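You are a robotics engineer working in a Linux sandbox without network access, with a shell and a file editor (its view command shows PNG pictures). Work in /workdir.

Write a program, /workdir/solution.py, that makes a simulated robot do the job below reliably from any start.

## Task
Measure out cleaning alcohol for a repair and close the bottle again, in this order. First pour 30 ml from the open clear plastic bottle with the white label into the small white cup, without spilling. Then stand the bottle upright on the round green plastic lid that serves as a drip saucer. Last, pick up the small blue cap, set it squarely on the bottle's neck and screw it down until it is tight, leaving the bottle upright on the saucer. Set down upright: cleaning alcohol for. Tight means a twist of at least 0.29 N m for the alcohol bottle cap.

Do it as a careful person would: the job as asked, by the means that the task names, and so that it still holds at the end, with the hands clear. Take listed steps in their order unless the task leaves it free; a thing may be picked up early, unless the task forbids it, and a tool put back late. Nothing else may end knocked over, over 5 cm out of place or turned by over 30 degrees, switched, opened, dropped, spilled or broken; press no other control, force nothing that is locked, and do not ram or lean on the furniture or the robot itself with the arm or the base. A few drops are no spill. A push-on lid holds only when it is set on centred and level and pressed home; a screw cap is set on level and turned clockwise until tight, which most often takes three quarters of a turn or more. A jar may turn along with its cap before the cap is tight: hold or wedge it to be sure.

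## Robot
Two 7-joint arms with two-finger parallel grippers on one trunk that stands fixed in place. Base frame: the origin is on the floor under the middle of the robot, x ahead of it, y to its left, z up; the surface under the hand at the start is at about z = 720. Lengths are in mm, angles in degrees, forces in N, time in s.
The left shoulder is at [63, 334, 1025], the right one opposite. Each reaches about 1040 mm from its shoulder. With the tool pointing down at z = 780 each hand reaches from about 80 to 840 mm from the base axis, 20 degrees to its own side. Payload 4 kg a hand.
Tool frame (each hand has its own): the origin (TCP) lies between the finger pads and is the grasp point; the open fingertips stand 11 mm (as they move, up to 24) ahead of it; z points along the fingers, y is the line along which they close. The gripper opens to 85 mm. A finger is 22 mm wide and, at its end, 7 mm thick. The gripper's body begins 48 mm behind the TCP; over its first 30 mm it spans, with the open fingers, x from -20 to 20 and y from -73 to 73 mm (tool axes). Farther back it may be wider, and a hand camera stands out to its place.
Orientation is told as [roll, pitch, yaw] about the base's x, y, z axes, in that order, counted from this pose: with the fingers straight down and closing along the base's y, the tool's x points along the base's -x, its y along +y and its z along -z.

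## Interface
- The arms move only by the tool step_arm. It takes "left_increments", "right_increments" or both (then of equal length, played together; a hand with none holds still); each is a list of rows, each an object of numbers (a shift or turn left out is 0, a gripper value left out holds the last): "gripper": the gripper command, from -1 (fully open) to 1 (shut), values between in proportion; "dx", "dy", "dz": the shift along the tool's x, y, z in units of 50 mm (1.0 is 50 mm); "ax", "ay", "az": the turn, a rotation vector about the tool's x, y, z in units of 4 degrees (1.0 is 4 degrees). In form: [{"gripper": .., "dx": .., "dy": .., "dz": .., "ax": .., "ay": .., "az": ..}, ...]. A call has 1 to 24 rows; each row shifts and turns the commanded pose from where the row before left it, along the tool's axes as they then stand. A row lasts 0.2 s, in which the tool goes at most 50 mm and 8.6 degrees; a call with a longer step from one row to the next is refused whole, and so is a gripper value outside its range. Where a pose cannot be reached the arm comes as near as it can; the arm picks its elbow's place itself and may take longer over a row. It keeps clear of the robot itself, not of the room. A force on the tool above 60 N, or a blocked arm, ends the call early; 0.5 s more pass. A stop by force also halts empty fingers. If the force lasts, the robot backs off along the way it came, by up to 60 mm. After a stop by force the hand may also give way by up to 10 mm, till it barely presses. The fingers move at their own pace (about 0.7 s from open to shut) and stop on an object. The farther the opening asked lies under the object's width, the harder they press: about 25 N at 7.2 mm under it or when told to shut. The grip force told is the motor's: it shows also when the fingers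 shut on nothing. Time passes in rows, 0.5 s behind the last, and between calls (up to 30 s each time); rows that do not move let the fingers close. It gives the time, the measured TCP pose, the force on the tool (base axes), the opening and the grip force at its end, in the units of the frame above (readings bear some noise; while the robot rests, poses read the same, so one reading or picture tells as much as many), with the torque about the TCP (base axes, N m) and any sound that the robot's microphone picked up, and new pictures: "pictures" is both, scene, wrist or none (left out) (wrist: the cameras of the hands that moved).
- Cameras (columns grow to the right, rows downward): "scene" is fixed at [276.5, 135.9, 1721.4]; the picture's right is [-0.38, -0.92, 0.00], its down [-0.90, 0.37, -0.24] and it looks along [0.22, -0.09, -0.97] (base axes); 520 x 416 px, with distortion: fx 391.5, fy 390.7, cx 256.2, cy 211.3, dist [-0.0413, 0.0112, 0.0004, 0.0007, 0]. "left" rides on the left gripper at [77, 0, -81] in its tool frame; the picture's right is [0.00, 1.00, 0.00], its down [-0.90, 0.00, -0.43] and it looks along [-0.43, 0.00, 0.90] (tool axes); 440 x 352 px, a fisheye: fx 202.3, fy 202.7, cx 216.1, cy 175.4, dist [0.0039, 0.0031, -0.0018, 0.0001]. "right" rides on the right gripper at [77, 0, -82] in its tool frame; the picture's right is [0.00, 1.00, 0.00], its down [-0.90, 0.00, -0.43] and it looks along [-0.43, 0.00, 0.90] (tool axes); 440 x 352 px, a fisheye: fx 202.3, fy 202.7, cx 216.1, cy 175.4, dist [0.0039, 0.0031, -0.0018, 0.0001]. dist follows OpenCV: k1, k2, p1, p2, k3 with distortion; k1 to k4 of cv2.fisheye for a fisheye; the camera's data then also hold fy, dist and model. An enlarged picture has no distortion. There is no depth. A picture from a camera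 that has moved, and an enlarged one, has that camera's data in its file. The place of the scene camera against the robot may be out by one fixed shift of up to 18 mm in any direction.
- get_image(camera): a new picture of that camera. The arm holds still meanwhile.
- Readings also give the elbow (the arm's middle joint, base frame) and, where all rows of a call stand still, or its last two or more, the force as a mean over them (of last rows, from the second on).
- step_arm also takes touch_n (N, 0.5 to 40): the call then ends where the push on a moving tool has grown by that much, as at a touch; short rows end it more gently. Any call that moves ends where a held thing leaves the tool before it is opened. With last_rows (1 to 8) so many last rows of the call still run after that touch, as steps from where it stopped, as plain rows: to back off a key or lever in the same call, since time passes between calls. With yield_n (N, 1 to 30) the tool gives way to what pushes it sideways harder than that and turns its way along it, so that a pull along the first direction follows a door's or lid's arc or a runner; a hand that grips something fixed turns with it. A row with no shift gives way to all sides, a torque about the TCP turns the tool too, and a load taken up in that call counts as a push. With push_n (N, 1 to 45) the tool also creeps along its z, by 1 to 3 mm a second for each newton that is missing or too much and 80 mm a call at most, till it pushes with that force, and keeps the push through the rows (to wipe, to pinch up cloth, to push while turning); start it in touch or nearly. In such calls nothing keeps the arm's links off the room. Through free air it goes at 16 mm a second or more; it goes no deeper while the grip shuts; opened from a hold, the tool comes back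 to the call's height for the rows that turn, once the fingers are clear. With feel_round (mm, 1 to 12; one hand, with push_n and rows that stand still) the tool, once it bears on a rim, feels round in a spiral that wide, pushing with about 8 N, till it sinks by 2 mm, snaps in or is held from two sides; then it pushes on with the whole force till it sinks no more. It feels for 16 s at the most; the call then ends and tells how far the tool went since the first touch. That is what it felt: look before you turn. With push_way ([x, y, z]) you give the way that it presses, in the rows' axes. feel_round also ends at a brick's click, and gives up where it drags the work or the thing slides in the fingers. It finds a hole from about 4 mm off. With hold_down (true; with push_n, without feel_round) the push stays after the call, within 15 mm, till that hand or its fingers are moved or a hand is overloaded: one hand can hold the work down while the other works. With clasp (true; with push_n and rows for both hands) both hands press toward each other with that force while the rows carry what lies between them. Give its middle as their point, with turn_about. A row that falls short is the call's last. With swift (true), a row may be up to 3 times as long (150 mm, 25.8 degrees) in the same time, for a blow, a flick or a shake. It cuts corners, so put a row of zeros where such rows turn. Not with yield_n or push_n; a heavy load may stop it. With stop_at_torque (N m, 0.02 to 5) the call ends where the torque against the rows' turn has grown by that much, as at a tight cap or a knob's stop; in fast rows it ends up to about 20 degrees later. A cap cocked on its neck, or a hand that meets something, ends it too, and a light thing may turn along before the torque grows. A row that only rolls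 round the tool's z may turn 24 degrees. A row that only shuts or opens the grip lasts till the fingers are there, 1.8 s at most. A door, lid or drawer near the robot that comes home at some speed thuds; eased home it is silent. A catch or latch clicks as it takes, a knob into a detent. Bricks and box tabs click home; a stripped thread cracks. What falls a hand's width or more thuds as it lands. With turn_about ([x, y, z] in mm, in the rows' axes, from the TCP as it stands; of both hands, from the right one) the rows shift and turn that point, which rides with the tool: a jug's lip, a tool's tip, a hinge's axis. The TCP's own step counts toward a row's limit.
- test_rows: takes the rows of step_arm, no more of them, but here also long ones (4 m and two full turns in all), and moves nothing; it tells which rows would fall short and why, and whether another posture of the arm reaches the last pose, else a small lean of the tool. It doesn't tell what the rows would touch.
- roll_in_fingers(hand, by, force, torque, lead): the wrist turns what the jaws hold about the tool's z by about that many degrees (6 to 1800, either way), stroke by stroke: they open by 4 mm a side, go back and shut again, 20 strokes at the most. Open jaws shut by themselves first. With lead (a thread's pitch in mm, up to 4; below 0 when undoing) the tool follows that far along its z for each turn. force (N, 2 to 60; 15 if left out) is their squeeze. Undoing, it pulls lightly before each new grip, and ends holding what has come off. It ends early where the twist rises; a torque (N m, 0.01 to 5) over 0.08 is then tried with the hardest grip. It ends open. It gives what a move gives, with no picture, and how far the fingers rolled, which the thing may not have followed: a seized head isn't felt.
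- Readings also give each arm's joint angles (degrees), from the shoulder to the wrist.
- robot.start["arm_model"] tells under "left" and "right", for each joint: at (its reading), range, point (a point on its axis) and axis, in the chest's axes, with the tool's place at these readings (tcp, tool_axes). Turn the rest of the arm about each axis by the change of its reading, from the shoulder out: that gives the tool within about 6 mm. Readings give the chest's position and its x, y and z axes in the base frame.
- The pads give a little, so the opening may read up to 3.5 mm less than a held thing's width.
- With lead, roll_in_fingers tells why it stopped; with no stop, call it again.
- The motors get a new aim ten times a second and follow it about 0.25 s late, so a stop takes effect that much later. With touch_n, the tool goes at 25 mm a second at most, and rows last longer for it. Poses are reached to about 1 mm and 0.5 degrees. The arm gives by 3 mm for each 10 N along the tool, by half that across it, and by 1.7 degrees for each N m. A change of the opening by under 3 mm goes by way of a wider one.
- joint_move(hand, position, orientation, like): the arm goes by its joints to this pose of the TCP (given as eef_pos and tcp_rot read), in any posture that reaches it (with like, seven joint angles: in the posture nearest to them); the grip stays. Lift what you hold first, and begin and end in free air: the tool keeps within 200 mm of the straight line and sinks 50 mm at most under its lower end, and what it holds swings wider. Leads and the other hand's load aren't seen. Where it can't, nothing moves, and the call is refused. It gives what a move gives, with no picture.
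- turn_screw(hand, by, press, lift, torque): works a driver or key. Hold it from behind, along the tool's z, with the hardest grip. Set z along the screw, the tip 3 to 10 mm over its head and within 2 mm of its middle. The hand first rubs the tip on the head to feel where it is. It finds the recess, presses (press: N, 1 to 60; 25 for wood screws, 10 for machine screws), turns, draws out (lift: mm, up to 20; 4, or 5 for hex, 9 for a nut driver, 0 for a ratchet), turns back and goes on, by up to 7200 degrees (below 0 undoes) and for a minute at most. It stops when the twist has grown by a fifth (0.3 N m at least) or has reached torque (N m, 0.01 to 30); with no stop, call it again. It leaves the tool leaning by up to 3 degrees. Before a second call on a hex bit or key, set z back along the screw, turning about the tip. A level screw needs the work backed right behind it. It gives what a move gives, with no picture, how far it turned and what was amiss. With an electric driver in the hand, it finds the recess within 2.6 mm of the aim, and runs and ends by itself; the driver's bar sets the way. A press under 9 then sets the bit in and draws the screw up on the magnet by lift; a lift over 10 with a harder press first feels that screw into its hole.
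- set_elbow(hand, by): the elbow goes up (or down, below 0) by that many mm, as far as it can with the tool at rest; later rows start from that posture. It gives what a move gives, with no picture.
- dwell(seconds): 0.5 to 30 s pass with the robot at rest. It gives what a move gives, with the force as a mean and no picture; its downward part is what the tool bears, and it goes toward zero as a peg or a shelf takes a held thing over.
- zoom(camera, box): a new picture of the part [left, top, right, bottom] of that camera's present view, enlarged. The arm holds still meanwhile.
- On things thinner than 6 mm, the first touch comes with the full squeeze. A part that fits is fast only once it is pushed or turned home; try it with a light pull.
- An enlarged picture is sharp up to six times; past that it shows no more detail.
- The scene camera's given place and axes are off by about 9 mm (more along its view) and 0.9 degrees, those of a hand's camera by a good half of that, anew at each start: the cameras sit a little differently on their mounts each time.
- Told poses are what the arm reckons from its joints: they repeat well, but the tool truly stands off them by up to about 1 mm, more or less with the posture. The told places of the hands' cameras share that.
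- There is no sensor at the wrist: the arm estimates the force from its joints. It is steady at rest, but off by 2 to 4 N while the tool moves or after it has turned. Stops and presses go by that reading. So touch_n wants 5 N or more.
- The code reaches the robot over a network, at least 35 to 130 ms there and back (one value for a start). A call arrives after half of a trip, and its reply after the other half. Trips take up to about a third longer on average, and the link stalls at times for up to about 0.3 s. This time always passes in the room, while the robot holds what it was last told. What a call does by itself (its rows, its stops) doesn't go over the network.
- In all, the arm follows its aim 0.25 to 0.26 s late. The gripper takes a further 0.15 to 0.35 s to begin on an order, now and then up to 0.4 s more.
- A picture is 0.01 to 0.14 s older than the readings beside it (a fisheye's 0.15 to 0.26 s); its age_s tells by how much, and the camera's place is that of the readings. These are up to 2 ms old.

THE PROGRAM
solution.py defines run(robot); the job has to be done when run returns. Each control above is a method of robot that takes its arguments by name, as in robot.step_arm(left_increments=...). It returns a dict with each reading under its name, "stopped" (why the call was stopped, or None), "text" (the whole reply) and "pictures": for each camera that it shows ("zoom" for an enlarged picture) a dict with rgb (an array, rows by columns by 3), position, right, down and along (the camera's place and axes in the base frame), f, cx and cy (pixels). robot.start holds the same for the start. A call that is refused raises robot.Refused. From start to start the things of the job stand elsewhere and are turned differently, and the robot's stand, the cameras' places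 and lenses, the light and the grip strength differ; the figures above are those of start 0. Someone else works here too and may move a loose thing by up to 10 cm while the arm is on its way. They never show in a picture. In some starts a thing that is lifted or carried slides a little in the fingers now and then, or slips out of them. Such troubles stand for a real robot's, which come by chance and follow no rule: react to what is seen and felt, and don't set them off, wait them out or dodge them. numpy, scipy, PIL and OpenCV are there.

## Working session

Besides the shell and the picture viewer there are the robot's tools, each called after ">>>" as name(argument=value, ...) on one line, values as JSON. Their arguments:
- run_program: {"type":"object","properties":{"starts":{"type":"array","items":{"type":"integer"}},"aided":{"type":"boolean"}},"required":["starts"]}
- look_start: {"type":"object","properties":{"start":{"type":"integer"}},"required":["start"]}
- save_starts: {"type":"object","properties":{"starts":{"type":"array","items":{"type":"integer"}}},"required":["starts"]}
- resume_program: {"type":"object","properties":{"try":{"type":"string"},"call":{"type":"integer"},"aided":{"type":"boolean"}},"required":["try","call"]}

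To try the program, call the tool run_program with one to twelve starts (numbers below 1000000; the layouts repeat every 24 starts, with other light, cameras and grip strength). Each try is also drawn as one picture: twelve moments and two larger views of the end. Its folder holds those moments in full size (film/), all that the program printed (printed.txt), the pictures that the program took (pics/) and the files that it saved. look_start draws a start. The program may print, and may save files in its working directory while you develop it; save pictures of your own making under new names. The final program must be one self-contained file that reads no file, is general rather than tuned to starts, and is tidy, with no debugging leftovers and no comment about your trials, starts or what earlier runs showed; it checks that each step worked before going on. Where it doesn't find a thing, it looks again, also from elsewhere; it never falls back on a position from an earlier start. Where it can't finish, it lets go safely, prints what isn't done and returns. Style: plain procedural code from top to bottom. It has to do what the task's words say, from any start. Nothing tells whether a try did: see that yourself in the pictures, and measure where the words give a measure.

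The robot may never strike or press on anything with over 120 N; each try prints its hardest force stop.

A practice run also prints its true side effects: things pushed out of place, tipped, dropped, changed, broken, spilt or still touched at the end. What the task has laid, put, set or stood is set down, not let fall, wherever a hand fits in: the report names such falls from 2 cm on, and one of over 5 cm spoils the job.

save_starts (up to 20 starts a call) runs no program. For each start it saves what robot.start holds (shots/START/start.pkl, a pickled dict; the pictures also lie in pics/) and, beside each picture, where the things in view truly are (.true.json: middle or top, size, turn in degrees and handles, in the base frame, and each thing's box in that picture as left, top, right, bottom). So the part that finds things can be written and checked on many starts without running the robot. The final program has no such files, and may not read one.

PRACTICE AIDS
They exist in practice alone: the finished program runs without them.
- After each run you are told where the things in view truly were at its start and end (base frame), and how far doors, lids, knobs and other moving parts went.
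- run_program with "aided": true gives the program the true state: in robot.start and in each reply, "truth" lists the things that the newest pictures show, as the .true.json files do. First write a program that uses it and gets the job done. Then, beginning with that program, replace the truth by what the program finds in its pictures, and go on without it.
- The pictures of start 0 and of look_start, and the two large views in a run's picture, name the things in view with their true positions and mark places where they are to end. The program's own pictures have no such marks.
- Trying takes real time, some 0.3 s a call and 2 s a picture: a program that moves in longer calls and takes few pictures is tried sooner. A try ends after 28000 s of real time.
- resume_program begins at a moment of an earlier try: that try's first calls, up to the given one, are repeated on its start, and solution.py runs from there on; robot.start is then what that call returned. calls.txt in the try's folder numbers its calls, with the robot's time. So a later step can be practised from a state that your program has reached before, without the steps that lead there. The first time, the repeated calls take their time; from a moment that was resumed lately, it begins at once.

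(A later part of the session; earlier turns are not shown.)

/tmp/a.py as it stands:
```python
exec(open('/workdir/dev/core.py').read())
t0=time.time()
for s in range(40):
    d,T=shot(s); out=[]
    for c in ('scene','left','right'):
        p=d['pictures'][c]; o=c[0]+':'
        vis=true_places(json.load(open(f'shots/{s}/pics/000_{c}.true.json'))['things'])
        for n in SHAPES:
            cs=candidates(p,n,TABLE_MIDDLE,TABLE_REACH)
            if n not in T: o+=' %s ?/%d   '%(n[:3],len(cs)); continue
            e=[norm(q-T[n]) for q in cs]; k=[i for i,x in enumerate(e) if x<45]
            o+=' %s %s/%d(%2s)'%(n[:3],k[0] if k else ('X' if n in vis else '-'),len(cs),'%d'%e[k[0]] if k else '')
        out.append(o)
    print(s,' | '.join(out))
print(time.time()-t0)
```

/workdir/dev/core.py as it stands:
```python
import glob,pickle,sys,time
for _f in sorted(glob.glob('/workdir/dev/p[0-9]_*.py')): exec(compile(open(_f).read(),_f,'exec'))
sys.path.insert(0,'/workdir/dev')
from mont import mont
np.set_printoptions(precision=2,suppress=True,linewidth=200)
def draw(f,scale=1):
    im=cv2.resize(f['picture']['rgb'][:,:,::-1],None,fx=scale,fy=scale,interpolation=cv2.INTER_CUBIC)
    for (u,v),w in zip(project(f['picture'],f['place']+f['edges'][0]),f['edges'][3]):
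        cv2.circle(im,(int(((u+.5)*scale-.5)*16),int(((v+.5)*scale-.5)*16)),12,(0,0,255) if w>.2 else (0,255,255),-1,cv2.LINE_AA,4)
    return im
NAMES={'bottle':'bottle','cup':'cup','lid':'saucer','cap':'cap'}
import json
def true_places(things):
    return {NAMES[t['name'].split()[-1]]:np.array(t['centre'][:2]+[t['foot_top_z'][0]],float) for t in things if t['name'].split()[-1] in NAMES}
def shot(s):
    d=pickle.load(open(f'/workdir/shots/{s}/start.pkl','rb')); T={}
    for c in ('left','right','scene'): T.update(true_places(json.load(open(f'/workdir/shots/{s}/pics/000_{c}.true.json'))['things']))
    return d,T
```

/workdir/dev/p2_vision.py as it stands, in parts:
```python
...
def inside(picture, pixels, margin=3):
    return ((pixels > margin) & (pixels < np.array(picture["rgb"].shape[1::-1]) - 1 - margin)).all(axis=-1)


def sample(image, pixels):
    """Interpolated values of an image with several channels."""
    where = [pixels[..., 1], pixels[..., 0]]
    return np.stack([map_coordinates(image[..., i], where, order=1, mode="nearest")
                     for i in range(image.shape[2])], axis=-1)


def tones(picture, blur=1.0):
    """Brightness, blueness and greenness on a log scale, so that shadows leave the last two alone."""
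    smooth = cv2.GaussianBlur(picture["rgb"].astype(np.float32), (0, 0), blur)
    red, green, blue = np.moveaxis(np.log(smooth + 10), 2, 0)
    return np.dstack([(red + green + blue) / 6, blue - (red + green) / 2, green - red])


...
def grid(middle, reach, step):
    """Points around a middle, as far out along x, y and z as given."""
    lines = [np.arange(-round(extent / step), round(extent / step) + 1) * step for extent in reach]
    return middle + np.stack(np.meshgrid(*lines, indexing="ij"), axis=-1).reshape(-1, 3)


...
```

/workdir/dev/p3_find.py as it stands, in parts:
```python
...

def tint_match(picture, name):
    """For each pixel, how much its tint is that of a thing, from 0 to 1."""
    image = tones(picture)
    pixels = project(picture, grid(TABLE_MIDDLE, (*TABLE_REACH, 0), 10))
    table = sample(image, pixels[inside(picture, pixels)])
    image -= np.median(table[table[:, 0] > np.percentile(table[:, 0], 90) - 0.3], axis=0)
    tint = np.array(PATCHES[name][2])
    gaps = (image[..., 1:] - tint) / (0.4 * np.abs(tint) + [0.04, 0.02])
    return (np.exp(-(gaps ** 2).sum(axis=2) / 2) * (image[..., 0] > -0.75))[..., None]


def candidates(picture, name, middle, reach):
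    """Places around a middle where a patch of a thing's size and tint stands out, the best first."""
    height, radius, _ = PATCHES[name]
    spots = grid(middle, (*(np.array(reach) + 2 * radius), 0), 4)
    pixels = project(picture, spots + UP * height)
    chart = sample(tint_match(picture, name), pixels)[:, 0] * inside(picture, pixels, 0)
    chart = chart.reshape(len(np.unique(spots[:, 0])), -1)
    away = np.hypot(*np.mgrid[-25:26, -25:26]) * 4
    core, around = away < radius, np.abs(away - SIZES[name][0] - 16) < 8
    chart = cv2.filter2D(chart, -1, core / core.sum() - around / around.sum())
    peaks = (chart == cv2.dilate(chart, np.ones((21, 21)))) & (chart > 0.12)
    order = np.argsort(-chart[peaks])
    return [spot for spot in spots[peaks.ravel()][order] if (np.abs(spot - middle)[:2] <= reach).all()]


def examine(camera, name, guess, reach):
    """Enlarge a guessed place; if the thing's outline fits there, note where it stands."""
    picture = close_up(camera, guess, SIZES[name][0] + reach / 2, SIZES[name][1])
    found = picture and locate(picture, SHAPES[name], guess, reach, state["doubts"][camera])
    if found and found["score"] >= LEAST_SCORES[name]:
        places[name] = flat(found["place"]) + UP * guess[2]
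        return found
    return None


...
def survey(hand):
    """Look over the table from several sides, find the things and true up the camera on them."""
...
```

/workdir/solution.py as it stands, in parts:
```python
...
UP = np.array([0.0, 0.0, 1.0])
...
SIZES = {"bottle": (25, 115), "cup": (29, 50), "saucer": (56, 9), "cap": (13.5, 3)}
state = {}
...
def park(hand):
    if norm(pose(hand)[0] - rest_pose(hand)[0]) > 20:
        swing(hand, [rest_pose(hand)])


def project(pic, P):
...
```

View /tmp/m.png

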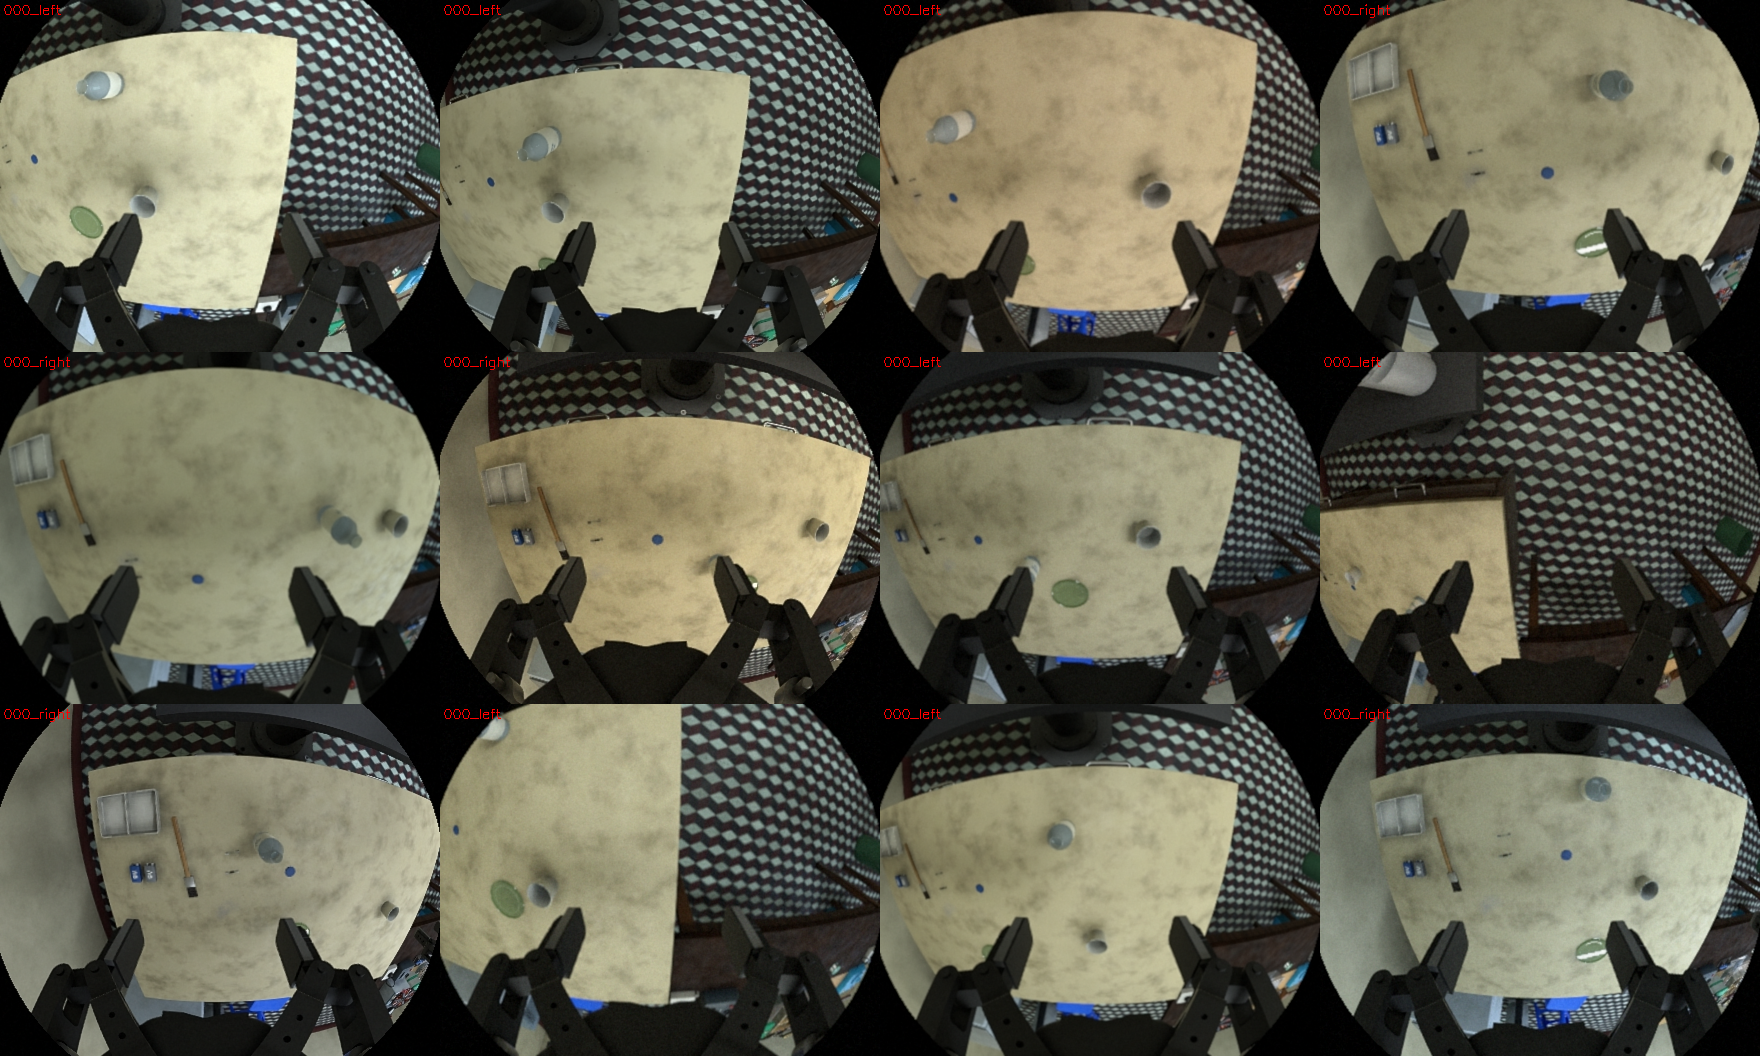

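```bash
cd /workdir; python3 - <<'E'
s=open('dev/p3_find.py').read()
a=s.index('def tint_match'); b=s.index('def examine')
s=s[:a]+'''def tint_match(picture, name):
    """For each pixel, how much its tint is that of a thing and that of the table, from 0 to 1."""
    image = tones(picture)
    pixels = project(picture, grid(TABLE_MIDDLE, (*TABLE_REACH, 0), 10))
    table = sample(image, pixels[inside(picture, pixels)])
    image -= np.median(table[table[:, 0] > np.percentile(table[:, 0], 90) - 0.3], axis=0)
    tints = np.array([PATCHES[name][2], (0, 0)])
    gaps = (image[:, :, None, 1:] - tints) / (0.35 * np.abs(tints) + [0.06, 0.025])
    return np.exp(-(gaps ** 2).sum(axis=3) / 2) * (image[..., :1] > -0.75)


def candidates(picture, name, middle, reach):
    """Places around a middle where a patch of a thing's size and tint stands out, the best first."""
    height, radius, _ = PATCHES[name]
    spots = grid(middle, (*(np.array(reach) + 2 * radius), 0), 4)
    pixels = project(picture, spots + UP * height)
    charts = sample(tint_match(picture, name), pixels).T * inside(picture, pixels, 0)
    thing, table = charts.reshape(2, len(np.unique(spots[:, 0])), -1)
    away = np.hypot(*np.mgrid[-25:26, -25:26]) * 4
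    core, around = (mask / mask.sum() for mask in (away < radius, np.abs(away - SIZES[name][0] - 16) < 8))
    chart = cv2.filter2D(thing, -1, core - around) * cv2.filter2D(table, -1, around)
    peaks = (chart == cv2.dilate(chart, np.ones((21, 21)))) & (chart > 0.08)
    order = np.argsort(-chart[peaks])
    return [spot for spot in spots[peaks.ravel()][order] if (np.abs(spot - middle)[:2] <= reach).all()]


'''+s[b:]
open('dev/p3_find.py','w').write(s)
E
python3 /tmp/a.py
cat > dev/dbg.py <<'E'


# ---- development wrapper
import pickle, time, warnings, traceback
np.set_printoptions(precision=1, suppress=True, linewidth=200)
TRUE = {}; LOG = []
_N = {'bottle': 'bottle', 'cup': 'cup', 'lid': 'saucer', 'cap': 'cap'}
CALLS = [0]
def _truth(r):
    for t in r.get('truth', []):
        n = _N.get(t['name'].split()[-1])
        if n:
            new = np.array(t['centre'][:2] + [t['foot_top_z'][0]], float)
            TRUE[n] = new; TRUE[n + '_'] = (t['yaw'], t['tilt'])
def say(*a):
    print('[%d %.0fs]' % (CALLS[0], state['now']['clock']), *a)
_call = call
def call(control, **k):
    try:
        r = _call(control, **k)
    except Exception as e:
        CALLS[0] += 1; say('REFUSED', control, str(e)[:200]); raise
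    CALLS[0] += 1; _truth(r)
    if r.get('stopped'): say('stopped:', control, r['stopped'][:110])
    if control == 'test_rows' and 'fall short' in r['text']: say('SHORT', r['text'][:300])
    for line in r['text'].splitlines():
        if 'sound' in line: say(line[:150])
    if control == 'roll_in_fingers': say([l for l in r['text'].splitlines() if l.split(':')[0] in ('fingers rolled', 'strokes', 'stopped')], r['right_eef_pos'], r['right_tcp_rot'], r['right_moment'], r['right_opening'])
    return r
def keep(kind, **k):
    LOG.append(dict(kind=kind, n=CALLS[0], truth=dict(TRUE), now={a: b for a, b in state['now'].items() if a != 'pictures'}, **k))
_locate = locate
def locate(picture, shape, guess, reach, rise=0.2):
    f = _locate(picture, shape, guess, reach, rise)
    n = ([k for k in SHAPES if SHAPES[k] is shape] + ['other'])[0]
    say('  fit', n, '%.2f' % f['score'], f['place'], 'd=%d' % norm(f['place'] - picture['position']), 'from guess', (f['place'] - guess)[:2], *(['ERR', f['place'] - TRUE[n]] if n in TRUE else []))
    keep(n, f=f)
    return f
_true_up = true_up
def true_up(hand):
    t = time.time(); r = _true_up(hand)
    say('MOUNT', hand, state['mounts'][hand][:3], state['mounts'][hand][3:] * 10, '%.1fs' % (time.time() - t))
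    return r
def _trace(name):
    f = globals()[name]
    def g(*a, **k):
        say('>>', name, *[x for x in a if isinstance(x, (str, float, int)) or (isinstance(x, np.ndarray) and x.size < 4)])
        r = f(*a, **k)
        if isinstance(r, (float, int, bool, np.bool_, np.ndarray)): say('<<', name, r if isinstance(r, np.ndarray) else round(float(r), 2))
        return r
    globals()[name] = g
for _n in TRACED.split():
    if _n in globals(): _trace(_n)
_run = run
def run(robot):
    _truth(robot.start)
    try:
        _run(robot)
    except Exception:
        print(traceback.format_exc())
    say('END', TRUE)
    pickle.dump(LOG, open('log.pkl', 'wb'))
E
cat > dev/build.sh <<'E'
#!/bin/bash
# usage: build.sh            -> final file
#        build.sh dbg [test] -> with logging (and a test's own run)
cd /workdir
cat dev/p[0-9]_*.py > solution.py
if [ "$1" = dbg ]; then
  [ -n "$2" ] && cat "$2" >> solution.py
  echo "TRACED = '''$(cat dev/traced.txt)'''" >> solution.py
  cat dev/dbg.py >> solution.py
fi
python3 -m py_compile solution.py && wc -l solution.py
E
chmod +x dev/build.sh; echo "survey search" > dev/traced.txt
cat > dev/t1.py <<'E'
def run(robot):
    cameras = ("scene", "left", "right")
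    state.update(robot=robot, now=robot.start, views={}, series={}, mounts={c: np.zeros(6) for c in cameras}, doubts={c: 8.0 for c in cameras})
    park('left'); park('right')
    for hand in ('left','right'):
        survey(hand)
E
dev/build.sh dbg dev/t1.py
```

```text
0 s: bot 0/17(18) cup 0/14(19) sau 0/1(18) cap 0/1(15) | l: bot 0/11(13) cup 0/15( 5) sau 0/1(18) cap 0/1(19) | r: bot 0/17(13) cup 0/22(11) sau 0/1( 6) cap 0/1( 3)
1 s: bot 1/13(17) cup 0/8(11) sau 0/1(12) cap 0/1(14) | l: bot 1/15(17) cup 0/20( 5) sau 0/1( 5) cap 0/1(12) | r: bot 0/14( 6) cup 0/20( 3) sau 0/1(37) cap 0/1( 3)
2 s: bot 0/13( 7) cup 0/12( 7) sau 0/1(10) cap 0/1(13) | l: bot 1/11(15) cup 0/10(11) sau X/1(  ) cap 0/1(17) | r: bot 0/22(12) cup 0/18(13) sau 0/1(15) cap 0/1( 8)
3 s: bot 0/12(25) cup 0/7(20) sau 0/1(22) cap 0/1(23) | l: bot 1/15( 9) cup 0/16( 8) sau 0/1(10) cap 0/2(11) | r: bot 0/9(16) cup 0/9(32) sau 0/1(24) cap 0/2(12)
4 s: bot 0/19(26) cup 0/13(30) sau 0/1(29) cap 0/3(33) | l: bot 1/18( 5) cup 0/17( 1) sau 0/1(13) cap 0/1( 6) | r: bot 0/20( 6) cup 0/23( 3) sau 0/3( 4) cap 0/1( 2)
5 s: bot 0/12(19) cup 0/9(20) sau 0/1(19) cap 0/1(20) | l: bot X/8(  ) cup 0/13( 8) sau 0/1( 3) cap 0/1(10) | r: bot 0/15(12) cup 0/15(15) sau 0/3(19) cap 0/1(10)
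6 s: bot 0/12(14) cup 0/7(11) sau 0/1(12) cap ?/1    | l: bot X/10(  ) cup X/9(  ) sau 0/1( 9) cap ?/1    | r: bot 1/16(31) cup 0/11(23) sau X/1(  ) cap ?/1   
7 s: bot 0/17(24) cup 0/11(14) sau 0/1(18) cap 0/1(20) | l: bot 1/15( 8) cup 0/14( 3) sau 0/1( 8) cap 0/2( 6) | r: bot 0/13( 8) cup 0/12(13) sau 0/1(11) cap 0/1( 6)
8 s: bot 0/25(26) cup 0/19(21) sau 0/1(29) cap 0/3(29) | l: bot 0/13(11) cup 0/19( 4) sau 0/1(40) cap 0/1( 8) | r: bot 0/16(14) cup 0/16(19) sau 0/1(10) cap 0/3( 8)
9 s: bot 0/12(26) cup 0/11(23) sau 0/1(32) cap 0/1(28) | l: bot 0/14( 7) cup 0/15( 5) sau 0/1(21) cap 0/1( 8) | r: bot 0/17( 4) cup X/16(  ) sau 0/1( 1) cap 0/1( 0)
10 s: bot 0/26(20) cup 0/13(15) sau 0/1(16) cap 0/1(20) | l: bot 1/11( 4) cup 0/17( 5) sau X/1(  ) cap 0/1( 4) | r: bot 0/17( 8) cup 0/19(13) sau 0/2(16) cap 0/3( 7)
11 s: bot 1/14(21) cup 0/8(15) sau 0/1( 8) cap 0/1(14) | l: bot 1/11( 8) cup 0/16(11) sau 0/1(11) cap 0/1( 8) | r: bot 0/20( 7) cup 0/20(17) sau X/0(  ) cap 0/1( 2)
12 s: bot 0/19(24) cup 0/16(24) sau 0/1(29) cap 0/1(26) | l: bot 1/11(14) cup 0/13( 2) sau 0/1( 5) cap 0/1( 0) | r: bot 0/13(11) cup 0/13( 6) sau 0/1(25) cap 0/1( 0)
13 s: bot 0/14(19) cup 0/8(19) sau 0/1(27) cap 0/1(26) | l: bot 1/12(19) cup 0/15( 7) sau 0/1(12) cap 0/3(11) | r: bot 0/15( 8) cup 0/17( 7) sau 0/1( 4) cap 0/1( 2)
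14 s: bot 0/23(26) cup 0/17(31) sau 0/1(24) cap 0/1(23) | l: bot 0/12( 5) cup 0/14( 9) sau 0/1( 3) cap 0/2( 2) | r: bot 0/15( 6) cup 0/22( 4) sau 0/1( 4) cap 0/1( 2)
15 s: bot 0/17(31) cup 3/15(41) sau 0/1(28) cap 0/1(29) | l: bot 0/15( 5) cup 0/18( 8) sau 0/1( 5) cap 0/1( 4) | r: bot 0/14( 7) cup 1/18(25) sau 0/1( 2) cap 0/1( 4)
16 s: bot 0/12(21) cup 0/12(17) sau 0/1(13) cap 0/1(15) | l: bot 1/11( 3) cup 0/13( 9) sau X/1(  ) cap 0/1( 2) | r: bot 0/18( 7) cup 0/21( 8) sau 0/1( 5) cap 0/1( 8)
17 s: bot 1/20(14) cup 0/13(13) sau 0/1(18) cap 0/1(17) | l: bot 1/12( 6) cup 0/15( 9) sau 0/1( 4) cap 0/1( 5) | r: bot 1/15(12) cup 0/17(27) sau 0/1(16) cap 0/1(16)
18 s: bot 0/9(34) cup 0/8(34) sau 0/1(31) cap 0/1(34) | l: bot X/14(  ) cup 0/19( 2) sau 0/1( 7) cap 0/1( 2) | r: bot X/9(  ) cup 0/10(22) sau X/0(  ) cap 0/1(11)
19 s: bot 0/10(10) cup 6/13(19) sau 0/1(19) cap 0/1(14) | l: bot 0/16( 7) cup 0/16( 5) sau 0/1( 5) cap 0/1( 3) | r: bot 1/17(18) cup 0/19( 8) sau 0/1(12) cap 0/1( 9)
20 s: bot 0/16(10) cup 0/11( 8) sau 0/1( 8) cap 0/1( 8) | l: bot 2/8(32) cup 1/13( 7) sau X/0(  ) cap X/0(  ) | r: bot 1/17(14) cup 0/17( 7) sau 0/2( 2) cap 0/1( 4)
21 s: bot 0/16(35) cup 0/11(42) sau 0/1(38) cap 0/1(35) | l: bot 1/9(18) cup 0/9(10) sau 0/1( 7) cap 0/1(11) | r: bot 0/18( 5) cup 0/18( 7) sau 0/1( 8) cap 0/1( 6)
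22 s: bot 0/14(29) cup 0/9(33) sau 0/1(34) cap 0/1(33) | l: bot 1/8( 4) cup 0/16( 6) sau 0/1( 5) cap 0/1( 8) | r: bot 0/14(30) cup 0/16(28) sau 0/1(27) cap 0/1(15)
23 s: bot 0/9(20) cup 0/9(26) sau 0/1(28) cap 0/1(22) | l: bot 1/15( 4) cup 0/14( 2) sau 0/1(41) cap 0/1( 3) | r: bot 0/18( 6) cup 0/17( 7) sau 0/1( 2) cap 0/1( 4)
24 s: bot 0/12(17) cup 0/11(17) sau 0/1(21) cap 0/1(23) | l: bot 0/14( 1) cup 0/14(12) sau 0/1(27) cap 0/1( 6) | r: bot 0/24( 8) cup 0/19( 7) sau 0/1(10) cap 0/1( 7)
25 s: bot 0/16( 8) cup 0/15(13) sau 0/1(16) cap 0/1( 9) | l: bot 1/14( 5) cup 0/17(13) sau 0/1(12) cap 0/1( 9) | r: bot 0/13( 1) cup 0/17( 5) sau 0/1(14) cap 0/1( 2)
26 s: bot 0/13(23) cup 0/11(28) sau 0/1(27) cap 0/1(30) | l: bot 0/11( 9) cup 0/14( 5) sau 0/1(20) cap 0/1( 5) | r: bot 0/14( 9) cup 9/16(27) sau 0/1(17) cap 0/1( 8)
27 s: bot 1/14(20) cup 0/11(16) sau 0/1(18) cap 0/1(20) | l: bot 1/12( 4) cup 0/16(14) sau 0/1( 7) cap 0/1( 8) | r: bot 0/11( 5) cup 0/19( 8) sau 0/1( 4) cap 0/1( 4)
28 s: bot 0/28(13) cup 0/14( 8) sau 0/1(13) cap 0/1(14) | l: bot 1/16(17) cup 0/14( 6) sau 0/1( 9) cap 0/2(10) | r: bot 0/13(12) cup 0/14(15) sau X/0(  ) cap 0/2(10)
29 s: bot 0/19(15) cup 3/12(30) sau 0/1(26) cap 0/1(22) | l: bot X/7(  ) cup 0/9( 9) sau 0/1(15) cap 0/1(19) | r: bot 0/15(15) cup 0/16(18) sau 0/3(26) cap 0/1( 7)
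30 s: bot 0/12(11) cup 0/8(14) sau 0/1(17) cap ?/1    | l: bot 0/18(20) cup 0/18(26) sau 0/1(25) cap ?/1    | r: bot X/11(  ) cup 0/11(33) sau X/1(  ) cap ?/1   
31 s: bot 0/21(20) cup 0/12(25) sau 0/1(23) cap 0/1(22) | l: bot 1/13(10) cup 0/17( 7) sau 0/1( 8) cap 0/1(11) | r: bot 0/12( 4) cup 0/13( 5) sau 0/1( 8) cap 0/1( 2)
32 s: bot 0/14(41) cup 0/9(34) sau X/1(  ) cap X/1(  ) | l: bot 1/11( 2) cup 0/15(13) sau X/0(  ) cap 0/1(12) | r: bot 0/11(18) cup 0/12(24) sau 0/1(15) cap 0/2(10)
33 s: bot 0/27(10) cup 0/16( 3) sau 0/1( 9) cap 0/1( 5) | l: bot 0/20( 7) cup 0/19( 5) sau X/1(  ) cap 0/1( 5) | r: bot 0/16(20) cup 1/18(13) sau 0/1(15) cap 0/1(14)
34 s: bot 0/18(32) cup 0/13(28) sau 0/1(33) cap 0/1(34) | l: bot 1/15( 8) cup 0/17( 8) sau 0/1(24) cap 0/2(13) | r: bot 0/18( 4) cup 0/21(15) sau 0/1(23) cap 0/1( 4)
35 s: bot 0/16(12) cup 0/12( 5) sau 0/1(15) cap ?/2    | l: bot 1/10( 6) cup 0/14( 5) sau 0/1(14) cap ?/1    | r: bot 0/16(15) cup 0/15( 1) sau X/1(  ) cap ?/1   
36 s: bot 0/32( 6) cup 0/24( 2) sau 0/1( 7) cap 0/2( 8) | l: bot 1/18( 8) cup 0/19(10) sau 0/1( 8) cap 0/3( 8) | r: bot 0/19( 6) cup 0/19( 4) sau 0/2( 5) cap 0/1( 4)
37 s: bot 0/13(24) cup 0/11(25) sau 0/1(26) cap 0/1(26) | l: bot 1/13(20) cup 0/16( 5) sau 0/1( 7) cap 0/1( 6) | r: bot 0/15( 5) cup 0/18( 1) sau 0/1( 7) cap 0/1( 2)
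38 s: bot 0/12(12) cup 0/10( 6) sau 0/1( 5) cap 0/1( 4) | l: bot 1/12( 9) cup 0/13( 9) sau 0/1( 1) cap 0/2( 6) | r: bot 0/11(23) cup 0/15(16) sau 0/1( 7) cap 0/2( 6)
39 s: bot 0/25(24) cup 0/17(25) sau 0/1(10) cap 0/1(20) | l: bot 1/16( 9) cup 0/19( 5) sau 0/1( 3) cap 0/1( 5) | r: bot 0/16( 9) cup 0/18(16) sau 0/1(14) cap 0/1( 8)
20.26351499557495
648 solution.py
```

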